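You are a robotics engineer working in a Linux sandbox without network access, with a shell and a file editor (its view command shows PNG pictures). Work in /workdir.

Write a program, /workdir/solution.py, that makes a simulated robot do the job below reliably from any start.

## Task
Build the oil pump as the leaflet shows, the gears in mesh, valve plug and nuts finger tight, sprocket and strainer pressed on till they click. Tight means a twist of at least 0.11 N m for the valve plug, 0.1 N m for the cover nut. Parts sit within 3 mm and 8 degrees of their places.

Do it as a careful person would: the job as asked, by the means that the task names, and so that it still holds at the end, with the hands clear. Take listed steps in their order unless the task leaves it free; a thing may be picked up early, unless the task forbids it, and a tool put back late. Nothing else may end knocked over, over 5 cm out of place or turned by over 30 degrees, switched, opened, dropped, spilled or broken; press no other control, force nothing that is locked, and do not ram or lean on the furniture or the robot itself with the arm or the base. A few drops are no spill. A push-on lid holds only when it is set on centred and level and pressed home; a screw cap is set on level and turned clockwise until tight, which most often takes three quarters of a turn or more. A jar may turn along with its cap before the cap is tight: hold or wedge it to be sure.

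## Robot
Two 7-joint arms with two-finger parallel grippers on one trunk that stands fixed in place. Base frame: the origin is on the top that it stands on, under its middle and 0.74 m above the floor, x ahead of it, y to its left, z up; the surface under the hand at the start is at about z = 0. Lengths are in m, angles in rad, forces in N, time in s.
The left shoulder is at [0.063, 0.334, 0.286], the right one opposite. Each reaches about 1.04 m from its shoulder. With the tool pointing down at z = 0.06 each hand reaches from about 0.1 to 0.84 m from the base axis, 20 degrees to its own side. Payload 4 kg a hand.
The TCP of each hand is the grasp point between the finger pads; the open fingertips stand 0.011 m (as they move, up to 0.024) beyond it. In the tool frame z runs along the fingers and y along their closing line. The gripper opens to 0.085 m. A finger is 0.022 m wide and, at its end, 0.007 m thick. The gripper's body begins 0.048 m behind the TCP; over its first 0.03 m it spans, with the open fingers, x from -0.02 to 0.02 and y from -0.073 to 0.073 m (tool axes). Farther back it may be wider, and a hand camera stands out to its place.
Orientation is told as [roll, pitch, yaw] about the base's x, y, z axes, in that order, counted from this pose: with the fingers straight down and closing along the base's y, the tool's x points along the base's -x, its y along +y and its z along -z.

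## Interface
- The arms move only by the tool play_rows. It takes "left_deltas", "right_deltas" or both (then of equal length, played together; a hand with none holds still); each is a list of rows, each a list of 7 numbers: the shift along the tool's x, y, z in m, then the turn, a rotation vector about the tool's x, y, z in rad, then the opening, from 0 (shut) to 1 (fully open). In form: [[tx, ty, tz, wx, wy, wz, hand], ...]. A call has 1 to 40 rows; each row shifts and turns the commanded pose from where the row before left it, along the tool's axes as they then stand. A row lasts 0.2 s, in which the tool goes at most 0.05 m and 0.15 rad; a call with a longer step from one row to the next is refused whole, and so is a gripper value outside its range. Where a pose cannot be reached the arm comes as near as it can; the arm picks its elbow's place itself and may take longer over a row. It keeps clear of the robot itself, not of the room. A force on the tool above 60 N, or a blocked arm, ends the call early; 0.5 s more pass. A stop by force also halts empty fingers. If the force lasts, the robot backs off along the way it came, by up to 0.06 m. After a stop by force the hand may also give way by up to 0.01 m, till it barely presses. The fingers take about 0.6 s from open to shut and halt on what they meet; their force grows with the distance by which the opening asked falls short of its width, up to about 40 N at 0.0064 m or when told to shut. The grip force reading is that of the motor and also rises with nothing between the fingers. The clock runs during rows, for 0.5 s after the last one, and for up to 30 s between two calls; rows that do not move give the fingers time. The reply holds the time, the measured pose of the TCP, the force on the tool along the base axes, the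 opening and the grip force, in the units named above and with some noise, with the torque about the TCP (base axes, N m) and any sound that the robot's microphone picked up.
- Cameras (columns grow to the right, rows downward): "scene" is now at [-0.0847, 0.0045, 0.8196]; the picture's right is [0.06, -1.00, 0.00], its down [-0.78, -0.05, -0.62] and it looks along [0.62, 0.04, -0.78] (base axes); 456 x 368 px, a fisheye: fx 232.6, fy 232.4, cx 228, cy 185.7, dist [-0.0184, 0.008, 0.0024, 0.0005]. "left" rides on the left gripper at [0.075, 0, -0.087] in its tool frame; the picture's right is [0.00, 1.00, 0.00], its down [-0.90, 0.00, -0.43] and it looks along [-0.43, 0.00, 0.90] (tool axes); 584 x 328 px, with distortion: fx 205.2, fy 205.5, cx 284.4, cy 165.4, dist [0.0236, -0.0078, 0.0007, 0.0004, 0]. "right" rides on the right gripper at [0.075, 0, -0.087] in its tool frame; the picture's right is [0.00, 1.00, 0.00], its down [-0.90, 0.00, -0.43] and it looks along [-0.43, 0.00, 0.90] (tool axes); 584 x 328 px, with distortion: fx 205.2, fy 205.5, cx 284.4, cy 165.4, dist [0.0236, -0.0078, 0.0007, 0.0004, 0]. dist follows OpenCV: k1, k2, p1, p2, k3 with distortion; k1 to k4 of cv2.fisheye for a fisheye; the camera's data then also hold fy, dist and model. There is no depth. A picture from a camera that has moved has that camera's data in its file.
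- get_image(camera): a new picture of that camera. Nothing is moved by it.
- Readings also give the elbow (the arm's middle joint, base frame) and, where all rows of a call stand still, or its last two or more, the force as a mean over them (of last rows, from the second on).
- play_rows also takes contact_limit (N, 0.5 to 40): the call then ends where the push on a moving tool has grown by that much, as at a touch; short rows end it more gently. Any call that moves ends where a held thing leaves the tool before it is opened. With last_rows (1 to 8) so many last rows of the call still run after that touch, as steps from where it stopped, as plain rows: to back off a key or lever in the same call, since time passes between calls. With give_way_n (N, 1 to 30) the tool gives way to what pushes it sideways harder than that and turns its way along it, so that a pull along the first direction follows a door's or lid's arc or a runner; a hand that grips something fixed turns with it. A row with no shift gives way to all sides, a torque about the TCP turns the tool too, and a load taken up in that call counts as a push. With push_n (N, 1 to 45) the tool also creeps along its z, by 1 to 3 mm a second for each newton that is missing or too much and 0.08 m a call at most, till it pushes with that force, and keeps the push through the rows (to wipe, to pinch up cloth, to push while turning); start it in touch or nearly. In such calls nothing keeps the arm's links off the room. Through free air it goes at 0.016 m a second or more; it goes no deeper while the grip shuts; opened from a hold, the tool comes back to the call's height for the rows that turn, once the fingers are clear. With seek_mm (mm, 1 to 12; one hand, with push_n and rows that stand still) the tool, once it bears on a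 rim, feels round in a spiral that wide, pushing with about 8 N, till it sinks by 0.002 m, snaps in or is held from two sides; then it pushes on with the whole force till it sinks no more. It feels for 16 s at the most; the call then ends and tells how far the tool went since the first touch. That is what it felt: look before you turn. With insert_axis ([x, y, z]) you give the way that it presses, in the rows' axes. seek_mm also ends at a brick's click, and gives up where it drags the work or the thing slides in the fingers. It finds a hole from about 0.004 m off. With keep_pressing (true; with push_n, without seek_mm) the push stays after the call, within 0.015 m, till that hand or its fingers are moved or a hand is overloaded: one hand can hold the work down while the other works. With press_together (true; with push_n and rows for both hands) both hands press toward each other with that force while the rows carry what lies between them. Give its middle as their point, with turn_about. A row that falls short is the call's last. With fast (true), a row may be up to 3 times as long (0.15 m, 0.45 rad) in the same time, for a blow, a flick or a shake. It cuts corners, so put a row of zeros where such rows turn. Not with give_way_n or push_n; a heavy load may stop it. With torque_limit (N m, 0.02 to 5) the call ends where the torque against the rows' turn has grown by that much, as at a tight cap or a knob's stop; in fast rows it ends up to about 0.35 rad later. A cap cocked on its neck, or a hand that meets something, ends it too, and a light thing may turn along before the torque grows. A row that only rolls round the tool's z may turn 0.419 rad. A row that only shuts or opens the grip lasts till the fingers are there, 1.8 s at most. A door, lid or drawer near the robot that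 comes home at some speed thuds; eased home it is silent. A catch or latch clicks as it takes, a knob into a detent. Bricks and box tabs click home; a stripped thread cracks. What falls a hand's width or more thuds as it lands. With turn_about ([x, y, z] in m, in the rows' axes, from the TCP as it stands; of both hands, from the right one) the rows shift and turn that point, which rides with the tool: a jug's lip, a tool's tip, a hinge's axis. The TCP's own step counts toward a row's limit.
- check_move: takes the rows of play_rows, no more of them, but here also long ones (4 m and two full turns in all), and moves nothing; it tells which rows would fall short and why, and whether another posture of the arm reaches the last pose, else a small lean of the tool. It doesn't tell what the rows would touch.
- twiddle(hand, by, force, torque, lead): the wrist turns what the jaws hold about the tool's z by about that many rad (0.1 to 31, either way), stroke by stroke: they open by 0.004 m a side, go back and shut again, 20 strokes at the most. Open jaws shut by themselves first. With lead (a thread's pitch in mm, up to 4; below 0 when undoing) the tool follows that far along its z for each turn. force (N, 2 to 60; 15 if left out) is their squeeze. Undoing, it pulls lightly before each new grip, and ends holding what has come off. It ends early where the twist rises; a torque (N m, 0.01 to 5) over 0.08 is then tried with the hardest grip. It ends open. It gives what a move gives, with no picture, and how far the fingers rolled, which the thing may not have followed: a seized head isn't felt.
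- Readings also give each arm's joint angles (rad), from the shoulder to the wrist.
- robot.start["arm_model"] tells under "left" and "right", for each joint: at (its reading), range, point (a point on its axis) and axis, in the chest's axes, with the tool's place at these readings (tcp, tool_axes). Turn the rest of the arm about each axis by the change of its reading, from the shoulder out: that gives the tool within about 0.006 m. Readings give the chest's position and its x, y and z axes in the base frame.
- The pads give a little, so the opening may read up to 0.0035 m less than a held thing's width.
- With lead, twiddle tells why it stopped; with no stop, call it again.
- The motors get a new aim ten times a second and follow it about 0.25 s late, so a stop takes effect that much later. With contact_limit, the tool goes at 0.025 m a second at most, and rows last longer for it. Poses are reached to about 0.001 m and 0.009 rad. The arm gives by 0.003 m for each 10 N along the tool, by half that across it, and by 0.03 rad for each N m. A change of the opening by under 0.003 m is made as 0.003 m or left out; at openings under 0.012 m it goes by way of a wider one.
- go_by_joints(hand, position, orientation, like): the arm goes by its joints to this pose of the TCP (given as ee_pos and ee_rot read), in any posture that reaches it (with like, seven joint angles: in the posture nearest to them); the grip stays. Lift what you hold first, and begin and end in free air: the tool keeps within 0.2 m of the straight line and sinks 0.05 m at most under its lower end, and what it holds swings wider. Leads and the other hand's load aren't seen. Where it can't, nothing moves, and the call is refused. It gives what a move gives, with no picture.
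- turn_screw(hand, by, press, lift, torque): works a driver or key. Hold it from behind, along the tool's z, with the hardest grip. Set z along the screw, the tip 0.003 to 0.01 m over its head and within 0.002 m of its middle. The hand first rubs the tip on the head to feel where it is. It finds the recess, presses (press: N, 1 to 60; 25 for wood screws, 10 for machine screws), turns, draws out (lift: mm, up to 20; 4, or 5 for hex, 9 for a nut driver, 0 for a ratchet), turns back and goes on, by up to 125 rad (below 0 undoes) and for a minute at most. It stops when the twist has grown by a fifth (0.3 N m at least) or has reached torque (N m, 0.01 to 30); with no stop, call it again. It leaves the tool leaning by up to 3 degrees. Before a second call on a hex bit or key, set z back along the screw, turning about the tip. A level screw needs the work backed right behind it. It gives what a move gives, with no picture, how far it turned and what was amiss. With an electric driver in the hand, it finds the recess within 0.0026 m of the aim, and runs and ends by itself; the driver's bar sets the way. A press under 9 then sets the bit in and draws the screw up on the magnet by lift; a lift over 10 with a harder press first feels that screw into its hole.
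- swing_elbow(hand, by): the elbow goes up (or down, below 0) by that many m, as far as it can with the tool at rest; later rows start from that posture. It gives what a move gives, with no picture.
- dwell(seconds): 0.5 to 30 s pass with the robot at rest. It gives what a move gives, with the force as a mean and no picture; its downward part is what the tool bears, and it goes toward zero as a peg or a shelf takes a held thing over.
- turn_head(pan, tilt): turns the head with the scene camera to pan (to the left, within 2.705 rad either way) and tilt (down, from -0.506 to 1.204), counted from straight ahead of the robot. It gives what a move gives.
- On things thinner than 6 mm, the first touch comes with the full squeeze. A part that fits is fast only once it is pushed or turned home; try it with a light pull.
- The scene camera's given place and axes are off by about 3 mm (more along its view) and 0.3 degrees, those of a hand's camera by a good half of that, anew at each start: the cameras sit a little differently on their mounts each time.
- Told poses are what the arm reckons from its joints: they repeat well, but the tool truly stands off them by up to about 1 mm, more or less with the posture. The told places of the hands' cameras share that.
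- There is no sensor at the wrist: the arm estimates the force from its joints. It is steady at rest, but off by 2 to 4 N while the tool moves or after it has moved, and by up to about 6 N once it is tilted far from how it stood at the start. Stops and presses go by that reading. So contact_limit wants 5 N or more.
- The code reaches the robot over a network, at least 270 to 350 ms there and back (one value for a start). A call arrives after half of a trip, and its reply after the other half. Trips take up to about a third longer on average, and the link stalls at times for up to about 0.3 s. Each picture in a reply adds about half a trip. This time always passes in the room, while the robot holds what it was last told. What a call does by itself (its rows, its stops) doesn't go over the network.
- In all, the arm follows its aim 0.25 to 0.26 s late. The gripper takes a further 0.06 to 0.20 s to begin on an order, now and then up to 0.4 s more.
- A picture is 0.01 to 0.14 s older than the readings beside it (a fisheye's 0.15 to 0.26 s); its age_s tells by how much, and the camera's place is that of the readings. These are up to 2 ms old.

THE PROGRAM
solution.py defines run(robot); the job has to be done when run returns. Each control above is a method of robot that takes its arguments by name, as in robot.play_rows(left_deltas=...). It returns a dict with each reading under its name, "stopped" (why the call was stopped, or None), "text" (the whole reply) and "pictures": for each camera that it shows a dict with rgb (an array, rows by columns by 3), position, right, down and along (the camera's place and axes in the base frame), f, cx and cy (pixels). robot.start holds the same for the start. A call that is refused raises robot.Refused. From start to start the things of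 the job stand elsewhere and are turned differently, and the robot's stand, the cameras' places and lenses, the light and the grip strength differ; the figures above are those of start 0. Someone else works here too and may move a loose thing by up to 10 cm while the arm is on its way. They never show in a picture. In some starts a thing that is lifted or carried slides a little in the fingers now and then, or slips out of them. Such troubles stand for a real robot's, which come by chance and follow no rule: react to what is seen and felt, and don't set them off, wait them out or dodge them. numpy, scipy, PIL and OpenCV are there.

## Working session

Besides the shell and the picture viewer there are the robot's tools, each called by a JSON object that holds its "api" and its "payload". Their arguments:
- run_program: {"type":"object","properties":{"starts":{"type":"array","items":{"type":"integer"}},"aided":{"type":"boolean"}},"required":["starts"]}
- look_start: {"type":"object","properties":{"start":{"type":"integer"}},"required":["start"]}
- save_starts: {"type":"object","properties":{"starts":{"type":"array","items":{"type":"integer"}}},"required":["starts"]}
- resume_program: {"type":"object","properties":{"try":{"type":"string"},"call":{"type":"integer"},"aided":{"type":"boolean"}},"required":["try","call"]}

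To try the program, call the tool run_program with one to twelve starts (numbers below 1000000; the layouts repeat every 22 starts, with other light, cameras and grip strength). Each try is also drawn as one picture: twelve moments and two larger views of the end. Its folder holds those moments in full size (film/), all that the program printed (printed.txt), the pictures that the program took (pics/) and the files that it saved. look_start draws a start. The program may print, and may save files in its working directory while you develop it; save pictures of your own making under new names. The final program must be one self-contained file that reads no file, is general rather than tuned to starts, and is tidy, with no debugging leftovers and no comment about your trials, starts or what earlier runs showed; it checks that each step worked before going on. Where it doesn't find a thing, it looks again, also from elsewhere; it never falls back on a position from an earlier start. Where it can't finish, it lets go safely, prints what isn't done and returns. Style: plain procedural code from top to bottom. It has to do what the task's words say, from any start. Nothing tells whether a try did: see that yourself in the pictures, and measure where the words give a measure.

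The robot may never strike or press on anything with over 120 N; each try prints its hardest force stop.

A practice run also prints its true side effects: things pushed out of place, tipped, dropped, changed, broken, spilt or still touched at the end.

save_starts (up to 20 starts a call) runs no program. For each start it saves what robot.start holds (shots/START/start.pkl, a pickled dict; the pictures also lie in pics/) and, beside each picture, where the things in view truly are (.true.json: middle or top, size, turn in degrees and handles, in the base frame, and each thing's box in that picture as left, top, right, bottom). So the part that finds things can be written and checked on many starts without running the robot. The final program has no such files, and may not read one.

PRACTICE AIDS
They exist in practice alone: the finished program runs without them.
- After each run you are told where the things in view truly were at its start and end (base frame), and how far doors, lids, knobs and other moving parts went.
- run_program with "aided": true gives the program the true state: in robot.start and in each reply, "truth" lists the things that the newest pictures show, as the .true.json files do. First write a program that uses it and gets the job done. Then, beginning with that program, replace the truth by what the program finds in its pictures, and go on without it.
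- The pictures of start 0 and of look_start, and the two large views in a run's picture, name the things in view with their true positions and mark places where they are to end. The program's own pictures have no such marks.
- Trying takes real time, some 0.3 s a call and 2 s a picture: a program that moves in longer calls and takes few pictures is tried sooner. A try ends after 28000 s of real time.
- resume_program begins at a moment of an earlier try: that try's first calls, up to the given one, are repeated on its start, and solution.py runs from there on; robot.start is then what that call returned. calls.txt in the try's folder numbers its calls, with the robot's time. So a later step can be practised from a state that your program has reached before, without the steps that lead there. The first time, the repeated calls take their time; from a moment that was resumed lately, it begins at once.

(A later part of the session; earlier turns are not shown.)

```bash
cd /workdir && cat src/60_build.py
```

```text
# ---------------------------------------------------------------- handling parts

def grasp(thing, plan, views):
    """Takes a thing by the planned grip and lifts it, after a last look to see that it still lies there."""
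    hand, model, thing['pose'] = plan['hand'], model_of(thing['kind']), plan['pose']
    set_gap(hand, plan['gap'])
    travel(hand, thing['pose'] @ plan['grip'] @ shift(-0.045 * UP), thing['pose'] @ plan['grip'])
    view = picture(hand)
    hide_behind(views + [view], others_than(thing))
    moved, score = fit_poses(model, [view], thing['pose'][None], (3, 2, 1.5, 1), 400, FLAT)
    gone = score[0] < 0.4 * min(thing['score'], 0.5) or np.linalg.norm(spot(moved[0], model['middle']) - middle_of(thing)) > 0.003
    if gone and thing['doubts'] < 2 and views_on([view], middle_of(thing), 1):
        thing['doubts'] += 1
        raise Setback(f"the {thing['kind']} is no longer where it was seen")
    axes = np.c_[np.zeros((3, 3)), thing['pose'][:3, :3].T]
    free = [*np.eye(6)[:2]] + [np.eye(6)[2], *axes[:2]] * (abs(thing['pose'][2, 2]) < 0.9995).item() + [axes[2]] * (not plan['round'])
    thing['pose'] = fit_poses(model, views + [view], thing['pose'][None], (1.5, 1.5, 1, 1), 400, free)[0][0]
    tool = thing['pose'] @ plan['grip']
    tool[2, 3] += max(0.001 - room_to_bench(tool, gripper_boxes(plan['width'], plan['gap']))[0], 0)
    glide(hand, tool @ shift(-0.03 * UP))
    glide(hand, tool, contact_limit=7)
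    if np.linalg.norm((tool - tool_of(hand))[:3, 3]) > 0.0025:
        bot['failures'][hand].append(tool)
        raise Setback(f"the fingers met something beside the {thing['kind']}")
    if thing['kind'] == 'gasket' and lowest(hand, tool) < 0.005:
        rise(hand, -0.0005 - lowest(hand, tool), pace=0.001, contact_limit=5)
    width = set_gap(hand, plan['width'] - 0.002 if thing['kind'] == 'gasket' else 0)
    if abs(width - plan['width'] - 0.0005) > 0.0025 + 0.015 * plan['width'] or width < bot['opening'][hand] * FULL_GAP + 0.001:
        set_gap(hand, plan['gap'])
        bot['failures'][hand].append(tool)
        raise Setback(f"the fingers didn't close on the {thing['kind']} as planned")
    miss = inverse(tool_of(hand)) @ thing['pose'] @ plan['grip']
    thing.update(in_hand=shift(miss[:3, 3] * [1, 0, 1]) @ about_y(turn_of(miss)[1]) @ inverse(plan['grip']), width=width, doubts=0)
    note_grip(thing, picture(hand))
    bot['held'][hand] = thing
    rise(hand, 0.04, pace=0.012)


def note_grip(thing, view):
    """Notes how a part shows in the fingers before it is lifted. One picture tells nothing along its line of sight."""
    model, tool = model_of(thing['kind']), view['tool']
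    pose = tool @ thing['in_hand']
    across, still = tool[:3, 1], np.zeros(3)
    athwart = unit(np.cross(across, spot(pose, model['middle']) - view['eye']))
    free = [np.r_[across, still], np.r_[athwart, still]] + [np.r_[still, pose[:3, 2]]] * (model['fold'] in (1, 2, 9))
    hide_behind([view], others_than(thing))
    poses, scores = fit_poses(model, [view], pose[None], (2, 1.5, 1, 1, 0.7), 300, free)
    change, share = inverse(pose) @ poses[0], np.interp(scores[0], (0.2, 0.5), (0, 0.6))
    thing.update(shown=inverse(tool) @ poses[0], in_hand=thing['in_hand'] @ shift(share * change[:3, 3]) @ turned(share * turn_of(change)))
    return scores[0]


def slide_in(thing, views):
    """How a held part has sunk or swung between the pads, in the tool's frame, or None if the views show no such move."""
    model, tool = model_of(thing['kind']), views[0]['tool']
    pose = tool @ thing['shown']
    across, pads = tool[:3, 1], spot(tool, (fingertip(thing['width']) - 0.005) * UP)
    fall = unit(across * across[2] - UP)
    sinks, swings = (grid.reshape(-1, 1) for grid in np.meshgrid([-0.001, 0, 0.001, 0.0025, 0.0045, 0.007, 0.01], [0, 0.1, -0.1, 0.2, -0.2, 0.35, -0.35]))
    guesses = shift(pads + sinks * fall) @ turned(swings * across) @ shift(-pads) @ pose
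    free = [np.r_[fall, 0, 0, 0], np.r_[np.cross(across, spot(pose, model['middle']) - pads), across]]
    hide_behind(views, [])
    poses, scores = fit_poses(model, views, guesses, (2, 1.5, 1, 1, 0.7), 300, free)
    moves = inverse(tool) @ poses @ inverse(thing['shown'])
    shifted = np.linalg.norm(carry(poses - pose, model['bulk']), axis=2).mean(1)
    swung = np.linalg.norm(turn_of(moves), axis=1)
    scores *= 1 - 15 * shifted - 0.4 * swung
    unmoved = fit_poses(model, views, pose[None], (0.7,), 300, [np.r_[across, 0, 0, 0]])[1][0]
    unmoved = scores[(shifted < 0.002) & (swung * model['size'] < 0.006)].max(initial=unmoved)
    return moves[scores.argmax()] if scores.max() > max(1.18 * unmoved, unmoved + 0.04) else None


def has_slid(thing, view):
    """Whether a held part has slid in the fingers, as seen against two backgrounds; brings its place in the hand up to date."""
    if slide_in(thing, [view]) is None:
        return False
    rise(view['hand'], 0.03)
    move = slide_in(thing, [view, dict(picture(view['hand']), eye=view['eye'], axes=view['axes'])])
    if move is not None:
        thing.update(in_hand=move @ thing['in_hand'], shown=move @ thing['shown'])
    return move is not None


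def let_go(hand, thing):
    thing['pose'] = tool_of(hand) @ thing['in_hand']
    bot['held'][hand] = None
    set_gap(hand, thing['width'] + 0.007)
    rise(hand, 0.04)


def set_down(hand):
    """Leaves what a hand holds on a free place on the mat, upright if it can."""
    thing = bot['held'][hand]
    rise(hand, max(0.1 - lowest(hand, tool_of(hand)), 0))
    has_slid(thing, picture(hand))
    places = free_spots(thing)
    poses = (plan_set_down(hand, thing, thing['in_hand'], thing['width'], places, on_side)[0] for on_side in (False, True))
    tool = next((pose @ inverse(thing['in_hand']) for pose in poses if pose is not None), None)
    if tool is None:
        tools = shift(places + (tool_of(hand)[2, 3] - lowest(hand, tool_of(hand)) + 0.002) * UP)[:, None] @ about_z(every(20)) @ turned(turn_of(tool_of(hand)))
        tool = tools.reshape(-1, 4, 4)[price(hand, tools.reshape(-1, 4, 4), 0.01).argmin()]
    travel(hand, shift(0.012 * UP) @ tool, tool)
    glide(hand, shift(-0.0005 * UP) @ tool, contact_limit=5)
    let_go(hand, thing)
    thing['pose'] = rested(thing['kind'], thing['pose'], others_than(thing))


def nearest_loose(kind, place):
    return min(loose(kind), key=lambda thing: np.linalg.norm(middle_of(thing) - place))


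def close_look(thing, hand):
    """Finds a part anew from close by; gives it and the pictures."""
    place = middle_of(thing)
    views = inspect(place, hand, target=thing)
    found = nearest_loose(thing['kind'], place) if loose(thing['kind']) else None
    if found is None or np.linalg.norm(middle_of(found) - place) > 0.04:
        raise Setback(f"the {thing['kind']} isn't where it was")
    return found, views


def drag(thing, plan):
    hand, tool = plan['hand'], plan['tool']
    set_gap(hand, plan['gap'])
    travel(hand, tool @ shift(-0.045 * UP), tool)
    glide(hand, shift(0.003 * UP) @ tool, contact_limit=7)
    rise(hand, -0.006, pace=0.002, contact_limit=5)
    glide(hand, shift(plan['way']) @ commanded(hand), pace=0.003, **pushing(hand, 6))
    glide(hand, commanded(hand) @ shift(-0.04 * UP))
    thing['pose'] = shift(plan['way']) @ thing['pose']


def move_aside(thing, views=None, depth=0):
    """Moves a part to a free place. Where no grip reaches it, moves a part that is in the way, or drags it into the open."""
    if views is None:
        thing, views = close_look(thing, None)
    other = load_on(thing) if depth < 3 else None
    plan = None if other else plan_shift(thing)
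    if plan:
        grasp(thing, plan, views)
        return set_down(plan['hand'])
    other = other or next((near for near in neighbours_of(thing) if plan_shift(thing, near)), None)
    plan = None if other and depth < 3 else plan_drag(thing)
    if plan:
        return drag(thing, plan)
    other = other or next(iter(neighbours_of(thing)), None)
    if other is None or depth > 3:
        raise Setback(f"no grip on the {thing['kind']} was found")
    return move_aside(other, depth=depth + 1)


def fetch(kind, goals):
    """Gets a part of this kind into a hand, in a grip that can bring it to one of the goals; gives the hand."""
    for _ in range(10):
        if not loose(kind):
            hunt(kind)
        plans = [(thing, plan_direct(thing, goals)) for thing in loose(kind)]
        thing, plan = min(plans, key=lambda option: option[1]['cost'] if option[1] else 99)
        thing, views = close_look(thing, plan and plan['hand'])
        if is_doubtful(thing):
            continue
        plan = None if load_on(thing) else plan_direct(thing, goals)
        if plan:
            grasp(thing, plan, views)
            return plan['hand']
        move_aside(thing, views)
    raise Stuck(f"the {kind} can't be brought into a grip that reaches the pump")


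# ---------------------------------------------------------------- fitting parts

# The leaflet's steps (mm): the part, its foot's place in the pump's frame, and these heights over that place:
# where it first meets the pump, where it is known to have gone in, and where the hand stops.
STEPS = [('spindle', (AXLE, 0, 16.5), 12, 7, 1.5), ('idler gear', (AXLE, 0, 28.5), 33, 18, 11.5), ('drive gear', (-AXLE, 0, 17), 24, 7, 0.5),
         ('piston', (VALVE, 0, 15), 52, 48, 43), ('spring', (VALVE, 0, 33.5), 33.5, 29, 23.5), ('plug', (VALVE, 0, 58.5), 8.5, 6.8, 1),
         ('gasket', (0, 0, 52.5), 18, 10, 4), ('cover', (0, 0, 54), 36.5, 4.5, 0)]
STEPS += [('nut', (*STUDS[k], 63.3), 7.2, 8.5, 2) for k in (0, 3, 1, 2)]
STEPS += [('sprocket', (-AXLE, 0, 74.5), 16, 9, 1), ('strainer', (INLET, 0, 28.5), 12.5, 7, 0)]
CLICKING = ('sprocket', 'strainer')
WIGGLES = {'drive gear': 0.35, 'gasket': 0.03, 'cover': 0.03}


def seats_for(kind, place):
    """A part's possible poses in the pump's frame; the drive gear's teeth have to fall between the idler's."""
    spins = {'cover': every(360), 'gasket': every(180), 'drive gear': every(40)}.get(kind, every(15))
    if kind == 'drive gear':
        idler = inverse(of_kind('pump')[0]['pose']) @ of_kind('idler gear')[0]['pose']
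        spins = spins - np.arctan2(idler[1, 0], idler[0, 0])
    return shift(np.array(place) / 1000) @ about_z(spins)


def aim(hand, seats, entry, stop):
    """Holds the part just over the pump and gives its seat as one picture of both shows it."""
    thing, pump = bot['held'][hand], of_kind('pump')[0]
    tools = pump['pose'] @ seats @ inverse(thing['in_hand'])
    ends = shift(stop * UP) @ tools
    costs = price(hand, ends, release_room(ends, thing['width'], points_of(others_than(thing), ends[0, :3, 3], 0.2, 0.025)).clip(0.0006))
    if costs.min() == np.inf:
        raise Setback(f"the {thing['kind']} can't be brought to its place as it is held")
    travel(hand, shift((entry + 0.012) * UP) @ tools[costs.argmin()], ends[costs.argmin()])
    view = picture(hand)
    if has_slid(thing, view) and thing['kind'] in LEADS:
        raise Setback(f"the {thing['kind']} has slid in the fingers")
    thing['pose'] = view['tool'] @ thing['in_hand']
    hide_behind([view], others_than(pump))
    return fit_poses(model_of('pump'), [view], pump['pose'][None], (2, 1.5, 1, 1, 0.7, 0.7), 1200, FLAT)[0][0] @ seats[costs.argmin()]


def height_over(hand, thing, seat):
    return (inverse(seat) @ tool_of(hand) @ thing['in_hand'])[2, 3]


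def pushing(hand, force):
    """Options for rows that keep pushing straight down."""
    down = -tool_of(hand)[2, :3]
    return dict(push_n=force) if down[2] > 0.998 else dict(push_n=force, insert_axis=down.tolist())


def feel_in(hand, thing, seat):
    """Helps a part that bears on a rim or on teeth: turns it to and fro, then feels around for the hole."""
    start, turn = height_over(hand, thing, seat), WIGGLES.get(thing['kind'], 0)
    pivot = seat @ shift([-AXLE / 1000 if thing['kind'] == 'cover' else 0, 0, 0])
    for angle in (turn, -turn, -turn, turn) if turn else ():
        glide(hand, pivot @ about_z(angle) @ inverse(pivot) @ commanded(hand), pace=turn / 40, **pushing(hand, 5))
        if height_over(hand, thing, seat) < start - 0.002:
            return
    stay(hand, 3, seek_mm=4, **pushing(hand, 8))


def insert(hand, seats, entry, enough, stop):
    """Lowers the held part into or onto its seat, which it gives."""
    thing = bot['held'][hand]
    for _ in range(3):
        seat = aim(hand, seats, entry, stop)
        tool = seat @ inverse(thing['in_hand'])
        glide(hand, shift((entry + 0.007) * UP) @ tool)
        glide(hand, shift(stop * UP) @ tool, contact_limit=7)
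        for _ in range(2):
            height = height_over(hand, thing, seat)
            if height > enough:
                feel_in(hand, thing, seat)
                if height_over(hand, thing, seat) > height - 0.0015:
                    break
                rise(hand, min(stop - height_over(hand, thing, seat), 0), contact_limit=7)
        if height_over(hand, thing, seat) < enough:
            return seat
        rise(hand, entry + 0.012 - height_over(hand, thing, seat))
    raise Setback(f"the {thing['kind']} doesn't go in")


def screw_tight(hand, thing, seat):
    """Turns a nut or the plug down until two twists in a row end at the torque; tells whether they did."""
    lead, height, stops = LEADS[thing['kind']], height_over(hand, thing, seat), 0
    bot['held'][hand] = None
    for _ in range(7):
        bot['asked'][hand] = None
        reply = ask('twiddle', hand=hand, by=3 if stops else 31, force=15, torque=0.2, lead=lead)
        bot['opening'][hand] = min(float(reading(hand, 'finger_gap')) / FULL_GAP, 1)
        stops = stops + 1 if 'torque asked' in (reply['stopped'] or '') else 0
        if stops == 2 or reading(hand, 'finger_gap') < thing['width']:
            break
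        height = max(height - lead / 1000 * reply['fingers rolled'] / (2 * np.pi), 0)
        if abs(height_over(hand, thing, seat) - height) > 0.0015:
            rise(hand, height - height_over(hand, thing, seat), contact_limit=6)
    let_go(hand, thing)
    return stops == 2


def hold_by_flats(thing):
    """Sets a hand's open fingers around a nut or the plug that sits on its thread; gives the hand."""
    style = grip_styles(thing['kind'], (0,))[0]
    tools = thing['pose'] @ style['grips']
    room = release_room(tools, style['width'], points_of(others_than(thing), middle_of(thing), 0.2, 0.025)).clip(0.0006)
    hand = min(HANDS, key=lambda name: price(name, tools, room).min() + 0.5 * bot['parked'][name])
    k = price(hand, tools, room).argmin()
    set_gap(hand, style['width'] + 0.01)
    travel(hand, shift(0.015 * UP) @ tools[k])
    glide(hand, tools[k], contact_limit=6)
    thing.update(in_hand=inverse(style['grips'][k]), shown=inverse(style['grips'][k]), width=style['width'])
    return hand


def screw_off(hand, thing):
    """Undoes a nut or the plug that has jammed on its way down, and keeps it in the fingers if it comes off."""
    bot['asked'][hand], thing['fast'] = None, False
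    for _ in range(5):
        ask('twiddle', hand=hand, by=-31, force=40, lead=-LEADS[thing['kind']])
        if reading(hand, 'finger_gap') < thing['width'] + 0.003:
            bot['opening'][hand], bot['held'][hand] = 0.0, thing
            rise(hand, 0.015, contact_limit=10)
            raise Setback(f"the {thing['kind']} had jammed on its thread")
    bot['opening'][hand] = float(reading(hand, 'finger_gap')) / FULL_GAP
    let_go(hand, thing)


def heard_click():
    return any(sound in bot['reply']['text'].partition('heard')[2] for sound in ('snap', 'click'))


def press_home(hand, thing):
    """Pushes the held part down, harder and harder, until it clicks."""
    clicked = heard_click()
    for force in (15, 30, 45, 45):
        if not clicked:
            stay(hand, 8, **pushing(hand, force))
            clicked = heard_click()
    rise(hand, max(float(reading(hand, 'wrist_force')[2]), 0) * 0.00025)
    let_go(hand, thing)
    return clicked


def press_on(point, force):
    """Presses down on a point with the shut fingertips; tells whether something clicked."""
    tools = shift(point + fingertip(0) * UP) @ about_z(every(30)) @ DOWNWARD
    room = room_at(shift(0.004 * UP) @ tools, 0, 0, points_of(others_than(), point, 0.2, point[2] + 0.002)).clip(0.0006)
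    hand = min(HANDS, key=lambda name: price(name, tools, room).min() + 0.5 * bot['parked'][name])
    set_gap(hand, 0)
    travel(hand, shift(0.015 * UP) @ tools[price(hand, tools, room).argmin()])
    rise(hand, -0.03, contact_limit=6)
    stay(hand, 8, push_n=min(force, 45))
    clicked = heard_click()
    for _ in range(5):
        if not clicked and reading(hand, 'wrist_force')[2] < force - 4:
            rise(hand, -0.0045 if bot['reply']['stopped'] else -0.001)
            clicked = heard_click()
    rise(hand, 0.05)
    return clicked


def shows_in_valve(thing, hand):
    """Whether the piston or the spring sits in the valve, looking straight down its bore. Brass is warmer in colour
    than the valve's rim; the spring hides the piston's shoulder and leaves its nub in sight."""
    valve = of_kind('pump')[0]['pose'] @ shift([VALVE / 1000, 0, 0])
    for view in look(spot(valve, 0.067 * UP), hand, 0.055, [CAMERA[:2, 3] * -1], [0]):
        warmth = []
        for inner, outer, height in ((0, 2, 39), (4.7, 6, 50), (9.5, 12, 67)):
            ring = np.concatenate([np.c_[circle(2 * radius), np.full(48, height)] for radius in np.linspace(inner, outer, 3)])
            row, column, _ = pixel_of(view, project(view, carry(valve, ring / 1000))[0])
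            warmth.append(np.log(view['rgb'][row, column] + 12.0) @ [1, 0, -1])
        nub, shoulder, rim = (values - np.median(warmth[2]) for values in warmth)
        bot['slide'] = nub.mean(), shoulder.mean(), (np.abs(rim) > 0.25).mean()
        shows = shoulder.mean() > 0.3 if thing['kind'] == 'piston' else shoulder.mean() < 0.2 and nub.mean() > -0.1
        return shows and (np.abs(rim) > 0.25).mean() < 0.12
    return False


def height_in_pump(thing, seat, hand):
    """Looks at a part that has been let go and tells how far over its seat it stands; None if it isn't seen there."""
    model = model_of(thing['kind'])
    thing['pose'] = seat
    if thing['kind'] in ('piston', 'spring'):
        return 0 if shows_in_valve(thing, hand) else None
    views = look(spot(seat, model['height'] * UP), hand, distance=0.075)
    hide_behind(views, others_than(thing))
    spins = np.arange(0, 2 * np.pi / model['fold'], 0.15) if 2 < model['fold'] < 48 else np.zeros(1)
    guesses = (shift(np.outer([0, 0.003, 0.006, 0.01, 0.015, 0.021, 0.028], UP))[:, None] @ seat @ about_z(spins)).reshape(-1, 4, 4)
    poses, scores = fit_poses(model, views, guesses, (2, 1.5, 1, 1), 300, np.eye(6)[[0, 1, 2, 5]])
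    offsets = (poses - seat)[:, :3, 3]
    scores *= (np.linalg.norm(offsets[:, :2], axis=1) < 0.003) * (offsets[:, 2] > -0.004)
    thing.update(pose=poses[scores.argmax()], score=scores.max())
    seen = scores.max() * min(1, 0.3 + colour_share(thing['kind'], thing['pose'], views)) > 0.17
    return offsets[scores.argmax(), 2] if seen else None


def sits_on(thing, seat, reach):
    """Whether a part stands upright on a seat, or at most so far over it."""
    offset = None if thing['pose'] is None else inverse(seat) @ thing['pose']
    return offset is not None and np.linalg.norm(offset[:2, 3]) < 0.003 and -0.004 < offset[2, 3] < reach and tilt_of(offset) < 0.15


def see_home(thing, seat, hand, reach):
    """Checks that a part which has been let go is home and fast, and presses or turns it further if it isn't."""
    kind = thing['kind']
    for tries_left in (3, 2, 1, 0):
        height = height_in_pump(thing, seat, hand)
        if height is None:
            thing.update(pose=None, last=seat[:3, 3] * [1, 1, 0])
            inspect(seat[:3, 3])
            if not sits_on(thing, seat, reach):
                raise Setback(f"the {kind} didn't stay in its place")
            height = thing['pose'][2, 3] - seat[2, 3]
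        if height < 0.0025 and (thing['fast'] or kind not in (*LEADS, *CLICKING)):
            thing['fixed'] = True
            return
        if kind in LEADS and thing['fast'] and tries_left < 2:
            screw_off(hold_by_flats(thing), thing)
        elif kind in LEADS and tries_left:
            thing['fast'] = screw_tight(hold_by_flats(thing), thing, seat)
        elif tries_left:
            thing['fast'] |= press_on(spot(thing['pose'], model_of(kind)['height'] * UP), 56 if kind in CLICKING else 8)
    raise Setback(f"the {kind} isn't home")


def fit_part(kind, place, entry, enough, stop):
    """One try at one of the leaflet's steps. A part that an earlier try has left on its seat is only brought home."""
    seats = seats_for(kind, place)
    goals = of_kind('pump')[0]['pose'] @ seats
    for thing in loose(kind):
        seat = min(goals, key=lambda goal: np.abs(goal - thing['pose']).max())
        if sits_on(thing, seat, enough):
            return see_home(thing, seat, None, enough)
    hand = fetch(kind, shift(stop * UP) @ goals)
    thing = bot['held'][hand]
    thing['fast'] = False
    seat = insert(hand, seats, entry, enough, stop)
    if kind in LEADS:
        stay(hand, 5, push_n=6)
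        thing['fast'] = screw_tight(hand, thing, seat)
    elif kind in CLICKING:
        thing['fast'] = press_home(hand, thing)
    else:
        let_go(hand, thing)
    return see_home(thing, seat, hand, enough)


def free_hands():
    """After a setback: puts down what is held and lifts the hands off the bench."""
    for hand in HANDS:
        if bot['held'][hand]:
            set_down(hand)
        elif lowest(hand, tool_of(hand)) < 0.08:
            glide(hand, commanded(hand) @ shift(-0.03 * UP))


def keep_trying(step, tries, *arguments):
    for _ in range(tries):
        try:
            free_hands()
            return step(*arguments)
        except (Setback, bot['robot'].Refused) as setback:
            print(f'Trying again: {setback}.')
    raise Stuck('it went wrong too often')


def withdraw():
    for hand in sorted(HANDS, key=bot['parked'].get):
        park(hand)


def run(robot):
    bot.update(robot=robot, reply=robot.start, mat=np.float32([85, 112, 84]), mount={hand: np.zeros(6) for hand in HANDS},
               held=dict.fromkeys(HANDS), asked=dict.fromkeys(HANDS), parked=dict.fromkeys(HANDS, False), doubted=[],
               failures={hand: [] for hand in HANDS}, bias={hand: [] for hand in HANDS},
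               opening={hand: min(1.0, robot.start[f'{hand}_finger_gap'] / FULL_GAP) for hand in HANDS})
    bot['arrived'] = {hand: tool_of(hand) for hand in HANDS}
    things[:] = [dict(kind='column', pose=shift(foot), fixed=True) for foot in ([0, 0, 0], [0.06, 0.332, 0], [0.06, -0.332, 0])]
    for kind in ['pump', 'leaflet', 'gear block', 'valve block', 'rest', 'rest'] + [step[0] for step in STEPS]:
        things.append(dict(kind=kind, pose=None, fixed=kind in ('pump', 'leaflet'), fast=False, doubts=0))
    done = 0
    try:
        bench['low'], bench['high'] = mat_corners(robot.start['pictures']['scene'])
        keep_trying(survey, 2)
        for kind, place, *heights in STEPS:
            keep_trying(fit_part, 14, kind, place, *np.array(heights) / 1000)
            print(f'The {kind} is in place.')
            done += 1
    except Stuck as reason:
        print(f"Stopped: {reason}. Not done: {', '.join(step[0] for step in STEPS[done:])}.")
    try:
        keep_trying(withdraw, 3)
    except Stuck as reason:
        print(f"The arms couldn't be put away: {reason}.")
```

```bash
cd /workdir && cat src/40_motion.py; cat src/20_models.py
```

```text
# ---------------------------------------------------------------- room to move

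def points_of(others, near, radius, over=0.0):
    """Surface points of these things, within radius of a place and over a height."""
    points = np.concatenate([carry(other['pose'], model_of(other['kind'])['hull']) for other in others])
    return np.r_[points[(np.linalg.norm(points[:, :2] - near[:2], axis=1) < radius) & (points[:, 2] > over)], [[0, 0, -1]]]


def room_to_points(tools, boxes, points):
    """For each tool pose, the gap between the gripper's boxes and the nearest of the points."""
    room = np.empty(len(tools))
    points = np.float32(points.T)
    for k, back in enumerate(np.float32(inverse(tools))):
        x, y, z = back[:3, :3] @ points + back[:3, 3:]
        close = (z < 0.045) & (np.abs(y) < 0.11) & (np.abs(x) < np.where(z < -0.06, 0.12, 0.04))
        local = np.stack([x[close], np.abs(y[close]), z[close]])
        room[k] = np.maximum(boxes[:, 0, :, None] - local, local - boxes[:, 1, :, None]).max(1).min(initial=0.02)
    return room


def room_to_bench(tools, boxes):
    """For each tool pose, the gripper's height over the mat and its gap to the walls behind and left of the mat."""
    corners = box_corners(boxes).reshape(-1, 3)
    corners = carry(tools, np.r_[corners, corners * [1, -1, 1]])
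    return corners[..., 2].min(-1), (bench['high'] - 0.02 - corners[..., :2]).min((-1, -2))


def room_at(tools, narrow, wide, points):
    """For each tool pose, the room around the gripper as it opens from narrow to wide."""
    boxes = gripper_boxes(narrow, wide)
    height, wall = room_to_bench(tools, boxes)
    room = np.minimum(4 * (height - 0.0007), wall)
    room[room > 0] = np.minimum(room[room > 0], room_to_points(tools[room > 0], boxes, points))
    return room


def link_room(hand, angles, stray=0.0):
    """The gap between an arm's links and the walls or the head's post."""
    elbow, wrist, tool = arm_at(hand, angles)
    wall = np.minimum((bench['high'] - elbow[..., :2]).min(-1) - 0.07 - stray, (bench['high'] - wrist[..., :2]).min(-1) - 0.065)
    links = np.concatenate([np.linspace(a, b, 6) for a, b in ((SHOULDERS[hand], elbow), (elbow, wrist), (wrist, spot(tool, [0, 0, -0.1])))])
    return np.minimum(wall, np.linalg.norm(links[..., :2], axis=-1).min(0) - 0.115)


def arm_spare(hand, tools, like=UNBENT):
    """Joint angles for these tool poses, and how far the arm is from its limits and from the room (below 0: no go).
    The straighter the wrist, the more the elbow strays during rows."""
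    angles, spare = joints_for(hand, tools, like)
    stray = 0.016 / np.maximum(np.abs(angles[..., 5]), 0.1)
    return angles, np.minimum(spare, 5 * link_room(hand, angles, stray))


def price(hand, tools, room):
    """What it costs an arm to work at these tool poses with so much room; endless where it can't."""
    angles, spare = arm_spare(hand, tools)
    for over, height in ((tools, 0.16), (tools @ shift(-0.045 * UP * (tools[:, 2:3, 3] < 0.08)), 0.13)):
        spare = np.minimum(spare, arm_spare(hand, shift(np.maximum(height - over[:, 2:3, 3], 0) * UP) @ over, angles)[1])
    swing = 0 if bot['parked'][hand] else np.abs(angles - reading(hand, 'joint angles')).max(-1)
    cost = 0.0015 / np.maximum(room, 1e-4) + 0.03 / np.maximum(spare, 1e-3) + 0.1 * swing + 0.05 * angles[..., 6] ** 2
    for failed in bot['failures'][hand]:
        cost += 1.0 * ((np.linalg.norm(tools[:, :3, 3] - failed[:3, 3], axis=1) < 0.05) & (np.abs(tools - failed).max((1, 2)) < 0.3))
    return np.where((spare > 0.01) & (room > 0.0005), cost, np.inf)


# ---------------------------------------------------------------- moves

def ask(control, **arguments):
    """Calls one of the robot's controls, and notices when a held part has left the fingers."""
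    bot['reply'] = getattr(bot['robot'], control)(**arguments)
    for hand, thing in bot['held'].items():
        if thing and reading(hand, 'finger_gap') < bot['opening'][hand] * FULL_GAP + 0.001:
            bot['held'][hand] = None
            thing.update(pose=None, last=tool_of(hand)[:3, 3] * [1, 1, 0])
            raise Setback(f"the {thing['kind']} slipped out of the fingers")
    return bot['reply']


def reading(hand, name):
    return np.array(bot['reply'][f'{hand}_{name}'], float)


def tool_of(hand):
    return shift(reading(hand, 'ee_pos')) @ turned(Rotation.from_euler('xyz', reading(hand, 'ee_rot')).as_rotvec()) @ DOWNWARD


def picture(hand):
    """A view from a hand's camera, in the frame of the tool's readings, from which the camera's told place stands off a little."""
    taken = bot['robot'].get_image(camera=hand)['pictures'][hand]
    bot['bias'][hand].append(taken['position'] - (tool_of(hand) @ CAMERA)[:3, 3])
    return prepare(taken, hand, float(reading(hand, 'finger_gap')))


def commanded(hand):
    """The pose from which the next rows will count: the last one asked for, if the tool got there."""
    asked, tool = bot['asked'][hand], tool_of(hand)
    return tool if asked is None or np.abs(asked - tool)[:3, 3].max() > 0.005 or np.abs(asked - tool).max() > 0.04 else asked


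def follow(hand, path, **options):
    """Takes the tool from its commanded pose through a path of poses; tells whether it was stopped.
    An elbow that has strayed toward the wall is raised again."""
    steps = inverse(np.r_[commanded(hand)[None], path[:-1]]) @ path
    rows = np.c_[steps[:, :3, 3], turn_of(steps), np.full(len(steps), bot['opening'][hand])].tolist()
    bot['asked'][hand] = None
    stopped = bool(ask('play_rows', **{hand + '_deltas': rows}, **options)['stopped'])
    if bench['high'][1] - reading(hand, 'elbow')[1] < 0.078:
        ask('swing_elbow', hand=hand, by=0.2)
    if not stopped and 'push_n' not in options:
        bot['asked'][hand] = path[-1]
    return stopped


def stay(hand, rows, **options):
    return follow(hand, np.tile(commanded(hand), (rows, 1, 1)), **options)


def straight_path(start, goal, pace):
    step = inverse(start) @ goal
    share = np.linspace(0, 1, 2 + int(max(np.linalg.norm(step[:3, 3]), np.linalg.norm(turn_of(step)) / 4) / pace))[1:, None]
    return start @ shift(share * step[:3, 3]) @ turned(share * turn_of(step))


def glide(hand, goal, pace=0.025, **options):
    return follow(hand, straight_path(commanded(hand), goal, pace), **options)


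def rise(hand, height, **options):
    return glide(hand, shift(height * UP) @ commanded(hand), **options)


def set_gap(hand, gap):
    opening = float(np.clip(gap / FULL_GAP, 0, 1))
    if opening != bot['opening'][hand]:
        bot['opening'][hand] = opening
        stay(hand, 2)
    return float(reading(hand, 'finger_gap'))


def joint_path(start, goal):
    return np.linspace(start, goal, 2 + int(np.abs(goal - start).sum() / 0.1))


def by_joints(hand, goal, like=UNBENT, halvings=3):
    """Takes an arm to goal with its elbow up. Where the robot knows no way, it goes in two halves."""
    angles, asked = joints_for(hand, goal, like)[0], bot['asked'][hand]
    try:
        bot['asked'][hand] = None
        ask('go_by_joints', hand=hand, position=goal[:3, 3].tolist(), like=angles.tolist(),
            orientation=Rotation.from_matrix((goal @ DOWNWARD)[:3, :3]).as_euler('xyz').tolist())
    except bot['robot'].Refused:
        bot['asked'][hand] = asked
        if not halvings:
            raise
        halfway = (angles + reading(hand, 'joint angles')) / 2
        by_joints(hand, arm_at(hand, halfway)[2], halfway, halvings - 1)
        return by_joints(hand, goal, like, halvings - 1)
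    if np.linalg.norm(tool_of(hand)[:3, 3] - goal[:3, 3]) > 0.015 or np.abs(tool_of(hand) - goal).max() > 0.1:
        bot['failures'][hand].append(goal)
        raise Setback(f'the {hand} arm was stopped on its way')
    bot['asked'][hand] = bot['arrived'][hand] = goal


def lowest(hand, tool):
    """Height of the lowest point of the gripper and of what it holds."""
    gap = float(reading(hand, 'finger_gap'))
    height = room_to_bench(tool, gripper_boxes(gap, gap))[0]
    held = bot['held'][hand]
    return height if held is None else min(height, foot_of(held['kind'], tool @ held['in_hand']))


def path_room(hand, tools):
    """The least room that the gripper and what it holds have along these tool poses, over the low things."""
    boxes = gripper_boxes(0, FULL_GAP)
    points = points_of(others_than(bot['held'][hand]), tools[:, :3, 3].mean(0), np.ptp(tools[:, :2, 3], axis=0).sum() / 2 + 0.4, 0.06)
    room = min(room_to_points(tools, boxes, points).min(), room_to_bench(tools, boxes)[1].min())
    return min(room, min(lowest(hand, tool) for tool in tools[::3]) - (0.08 if bot['held'][hand] else 0.065))


def route_room(hand, stops, like):
    """The least room that arm and gripper have when the joints go straight from one tool pose to the next."""
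    now = reading(hand, 'joint angles')
    angles, spare = arm_spare(hand, np.array(stops), np.array([now] + [UNBENT] * (len(stops) - 2) + [like]))
    angles[0] += now - joints_for(hand, tool_of(hand), now)[0]
    strained_lift = spare[0] < 0 and stops[0][2, 3] > tool_of(hand)[2, 3] + 0.03
    path = np.concatenate([joint_path(a, b) for a, b in zip(angles, angles[1:])])
    return min(path_room(hand, arm_at(hand, path)[2]), link_room(hand, path).min() + 0.015, 10 * spare[1:].min()) - 0.02 * strained_lift


def home_of(hand):
    """A tool pose in free air in front of the arm."""
    return shift([0.3, SIDES[hand] * 0.12, 0.33]) @ about_z(np.pi - SIDES[hand] * 0.7) @ DOWNWARD


def follow_route(hand, goal, like=UNBENT):
    """Lifts the tool and takes it by the joints to goal or straight over it, on the shortest route that has room."""
    routes = []
    for level in (0.102, 0.125, 0.16, 0.28):
        ends = [shift(max(0, level - lowest(hand, end)) * UP) @ end for end in (commanded(hand), goal)]
        routes += [ends, [ends[0], home_of(hand), ends[1]]]
    route = next((stops for stops in sorted(routes, key=len) if route_room(hand, stops, like) > 0.012), None)
    route = route or max(routes, key=lambda stops: route_room(hand, stops, like) - 0.03 * stops[0][2, 3])
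    if route[0][2, 3] > tool_of(hand)[2, 3] + 0.003:
        glide(hand, route[0])
    try:
        for stop in route[1:-1]:
            by_joints(hand, stop)
        by_joints(hand, route[-1], like)
    except bot['robot'].Refused:
        bot['failures'][hand].append(goal)
        glide(hand, bot['arrived'][hand], contact_limit=10)
        by_joints(hand, home_of(hand))
        raise Setback(f'the {hand} arm found no way') from None


def park(hand):
    """Puts an arm away, high over its own shoulder."""
    if not bot['parked'][hand]:
        goal = arm_at(hand, [0.35 if hand == 'left' else 0, 0.03, 0, 0.6, 0, 1.6, 0])[2]
        (follow_route if tool_of(hand)[2, 3] < 0.26 else by_joints)(hand, goal)
        bot['parked'][hand] = True


def travel(hand, goal, then=None):
    """Takes the tool to goal over the top of everything on the bench, in a posture from which it can go on to the
    pose then. The other arm is put away."""
    park(HANDS[hand == 'left'])
    bot['parked'][hand] = False
    like = joints_for(hand, goal if then is None else then)[0]
    swing = np.abs(joints_for(hand, goal, like)[0] - reading(hand, 'joint angles')).max()
    distance = np.linalg.norm((goal - tool_of(hand))[:2, 3])
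    if swing > 0.6 or (distance > 0.006 and path_room(hand, straight_path(tool_of(hand), goal, 0.015)) < 0.012):
        follow_route(hand, goal, like)
    if lowest(hand, goal) > 0.08:
        if np.linalg.norm((goal - tool_of(hand))[:3, 3]) > 0.003:
            glide(hand, goal)
    elif glide(hand, goal, contact_limit=10) and np.linalg.norm((goal - tool_of(hand))[:3, 3]) > 0.004:
        bot['failures'][hand].append(goal)
        raise Setback('the hand met something on its way down')


def filled(model, grid, points):
    cell = ((points - model['corner']) / model['cell']).astype(np.int32)
    return grid[tuple(np.clip(cell[..., i], 0, grid.shape[i] - 1) for i in range(3))]


def solid_edges(piece, spacing):
    """Samples along a solid's rims and upright edges, with the normals of the two faces that meet there."""
    top = np.c_[piece['outline'], np.full(len(piece['outline']), piece['high'])] / 1000
    low = np.c_[piece['outline'] * piece['foot'], np.full(len(top), piece['low'])] / 1000
    ahead = np.roll(top, -1, 0) - top
    side = unit(np.cross(ahead, top - low)) * (1 if piece['colour'] else -1)
    length = np.linalg.norm(ahead, axis=1)
    run = np.r_[0, np.cumsum(length)]
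    s = np.arange(spacing / 2, run[-1], spacing)
    i = np.searchsorted(run, s) - 1
    share = ((s - run[i]) / length[i])[:, None]
    rows = []
    for rim, cap in ((low, -UP), (top, UP)):
        points = rim[i] + share * (np.roll(rim, -1, 0) - rim)[i]
        rows.append(np.stack([points, unit(ahead)[i], side[i], np.tile(cap, (len(i), 1))], 1))
    height = (piece['high'] - piece['low']) / 1000
    for z in np.arange(spacing / 2, height, spacing) / height:
        rows.append(np.stack([low + z * (top - low), unit(top - low), side, np.roll(side, 1, 0)], 1))
    return np.concatenate(rows)


@functools.cache
def model_of(kind):
    """Voxels, surface points and edge samples of a kind of thing, in its own frame (m)."""
    fold, pieces = SHAPES[kind]
    reach = np.concatenate([p['outline'] for p in pieces])
    low = np.r_[reach.min(0), min(p['low'] for p in pieces)] / 1000
    high = np.r_[reach.max(0), max(p['high'] for p in pieces)] / 1000
    size = np.linalg.norm(high - low)
    cell = 0.0005 if size < 0.14 else 0.001
    corner = low - 3 * cell
    grid = np.zeros(np.round((high - corner) / cell).astype(int)[[2, 0, 1]] + 3, np.uint8)
    for piece in pieces:
        paint = list(LOOKS).index(piece['colour'])
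        z0, z1 = (round((piece[end] / 1000 - corner[2]) / cell) for end in ('low', 'high'))
        for z in range(z0, z1):
            scale = 1 + (piece['foot'] - 1) * (z1 - z - 0.5) / (z1 - z0)
            outline = ((piece['outline'] * scale / 1000 - corner[:2]) / cell - 0.5)[:, ::-1]
            cv2.fillPoly(grid[z], [np.round(outline * 16).astype(np.int32)], paint, shift=4)
    body = grid.transpose(1, 2, 0) > 0
    core = ndimage.binary_erosion(body)
    model = dict(kind=kind, fold=fold, corner=corner, cell=cell, size=size, middle=(low + high) / 2, height=high[2],
                 core=core, body=body, outlines={})
    edges = [solid_edges(p, np.clip(size / 60, 0.0007, 0.002)) for p in pieces]
    owner = np.concatenate([np.full(len(e), k) for k, e in enumerate(edges)])
    edges = np.concatenate(edges)
    point, tangent, first, second = edges.transpose(1, 0, 2)
    blunt = (first * second).sum(1) > 0.9
    wings = [np.where(blunt[:, None], first, np.cross(tangent, first)), np.cross(tangent, second)]
    quarters = np.stack([a * wings[0] + b * wings[1] for a in (-1, 1) for b in (-1, 1)], 1)
    inside = filled(model, body, point[:, None] + 1.6 * cell * quarters)
    count = inside.sum(1)
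    outward = (quarters * np.where(inside, -1, 1)[..., None]).sum(1)
    for normal in (first, second):
        normal *= np.sign((normal * outward).sum(1))[:, None]
    real = np.where(blunt, count == 2, count % 2 == 1)
    model['edges'], model['owner'], model['hollow'] = edges[real], owner[real], count[real] == 3
    skin = (np.argwhere(body & ~core) + 0.5) * cell + corner
    outer_first = skin[np.argsort(-np.linalg.norm(skin - model['middle'], axis=1))]
    for name, points, spacing in (('skin', skin, 2 * cell), ('hull', outer_first, 0.003)):
        model[name] = points[np.unique(np.floor((points - corner) / spacing) @ [1, 1e3, 1e6], return_index=True)[1]]
    paints = filled(model, grid.transpose(1, 2, 0), model['skin'])
    model['skins'] = {list(LOOKS)[paint]: model['skin'][paints == paint] for paint in np.unique(paints)}
    bulk = (2 * np.argwhere(body[::2, ::2, ::2]) + 0.5) * cell + corner
    model['balance'], model['bulk'] = bulk.mean(0), bulk[np.random.default_rng(0).integers(len(bulk), size=400)]
    return model


def in_sight(model, points, eye):
    steps = np.arange(3 * model['cell'], min(model['size'], 0.13), 1.7 * model['cell'])
    rays = points[:, None] + unit(eye - points)[:, None] * steps[:, None]
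    return ~filled(model, model['core'], rays).any(1)


def visible_edges(model, eye, count):
    """So many edge samples seen from eye: rows of point, tangent, weight and sample number."""
    point, tangent, first, second = model['edges'].transpose(1, 0, 2)
    facing = [((eye - point) * normal).sum(1) > 0 for normal in (first, second)]
    contour = (facing[0] != facing[1]) & ~model['hollow']
    crease = facing[0] & facing[1] & ((first * second).sum(1) < 0.6)
    length = np.linalg.norm(np.cross(tangent, unit(eye - point)), axis=1)
    keep = np.flatnonzero((contour | crease) & (length > 0.15))
    keep = keep[np.random.default_rng(0).permutation(len(keep))[:3 * count]]
    keep = np.resize(np.r_[keep[in_sight(model, point[keep], eye)], keep[:1]], count)
    weight = np.where(contour[keep], 1.0, 0.6) * length[keep]
    return np.c_[point[keep], tangent[keep], weight, keep].astype(np.float32)


def outlines_for(model, eyes, count):
    """Edge samples for many eye positions; those for like directions are worked out once."""
    pitch = 2 * np.pi / model['fold']
    spin = np.round(np.arctan2(eyes[:, 1], eyes[:, 0]) / pitch) * pitch
    spin = about_z(spin)[:, :3, :3].astype(np.float32)
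    offset = np.einsum('hij,hi->hj', spin, eyes) - model['middle']
    fine = 6 if count < 100 else 16
    keys = np.c_[np.round(unit(offset) * fine), np.round(np.log(np.linalg.norm(offset, axis=1)) * fine / 4)].astype(int)
    rows = []
    for key in map(tuple, keys.tolist()):
        if (key, count) not in model['outlines']:
            eye = model['middle'] + unit(np.array(key[:3], float)) * np.exp(key[3] * 4 / fine)
            model['outlines'][key, count] = visible_edges(model, eye, count)
        rows.append(model['outlines'][key, count])
    rows = np.array(rows)
    back = spin.transpose(0, 2, 1)
    return rows[..., :3] @ back, rows[..., 3:6] @ back, rows[..., 6]
```

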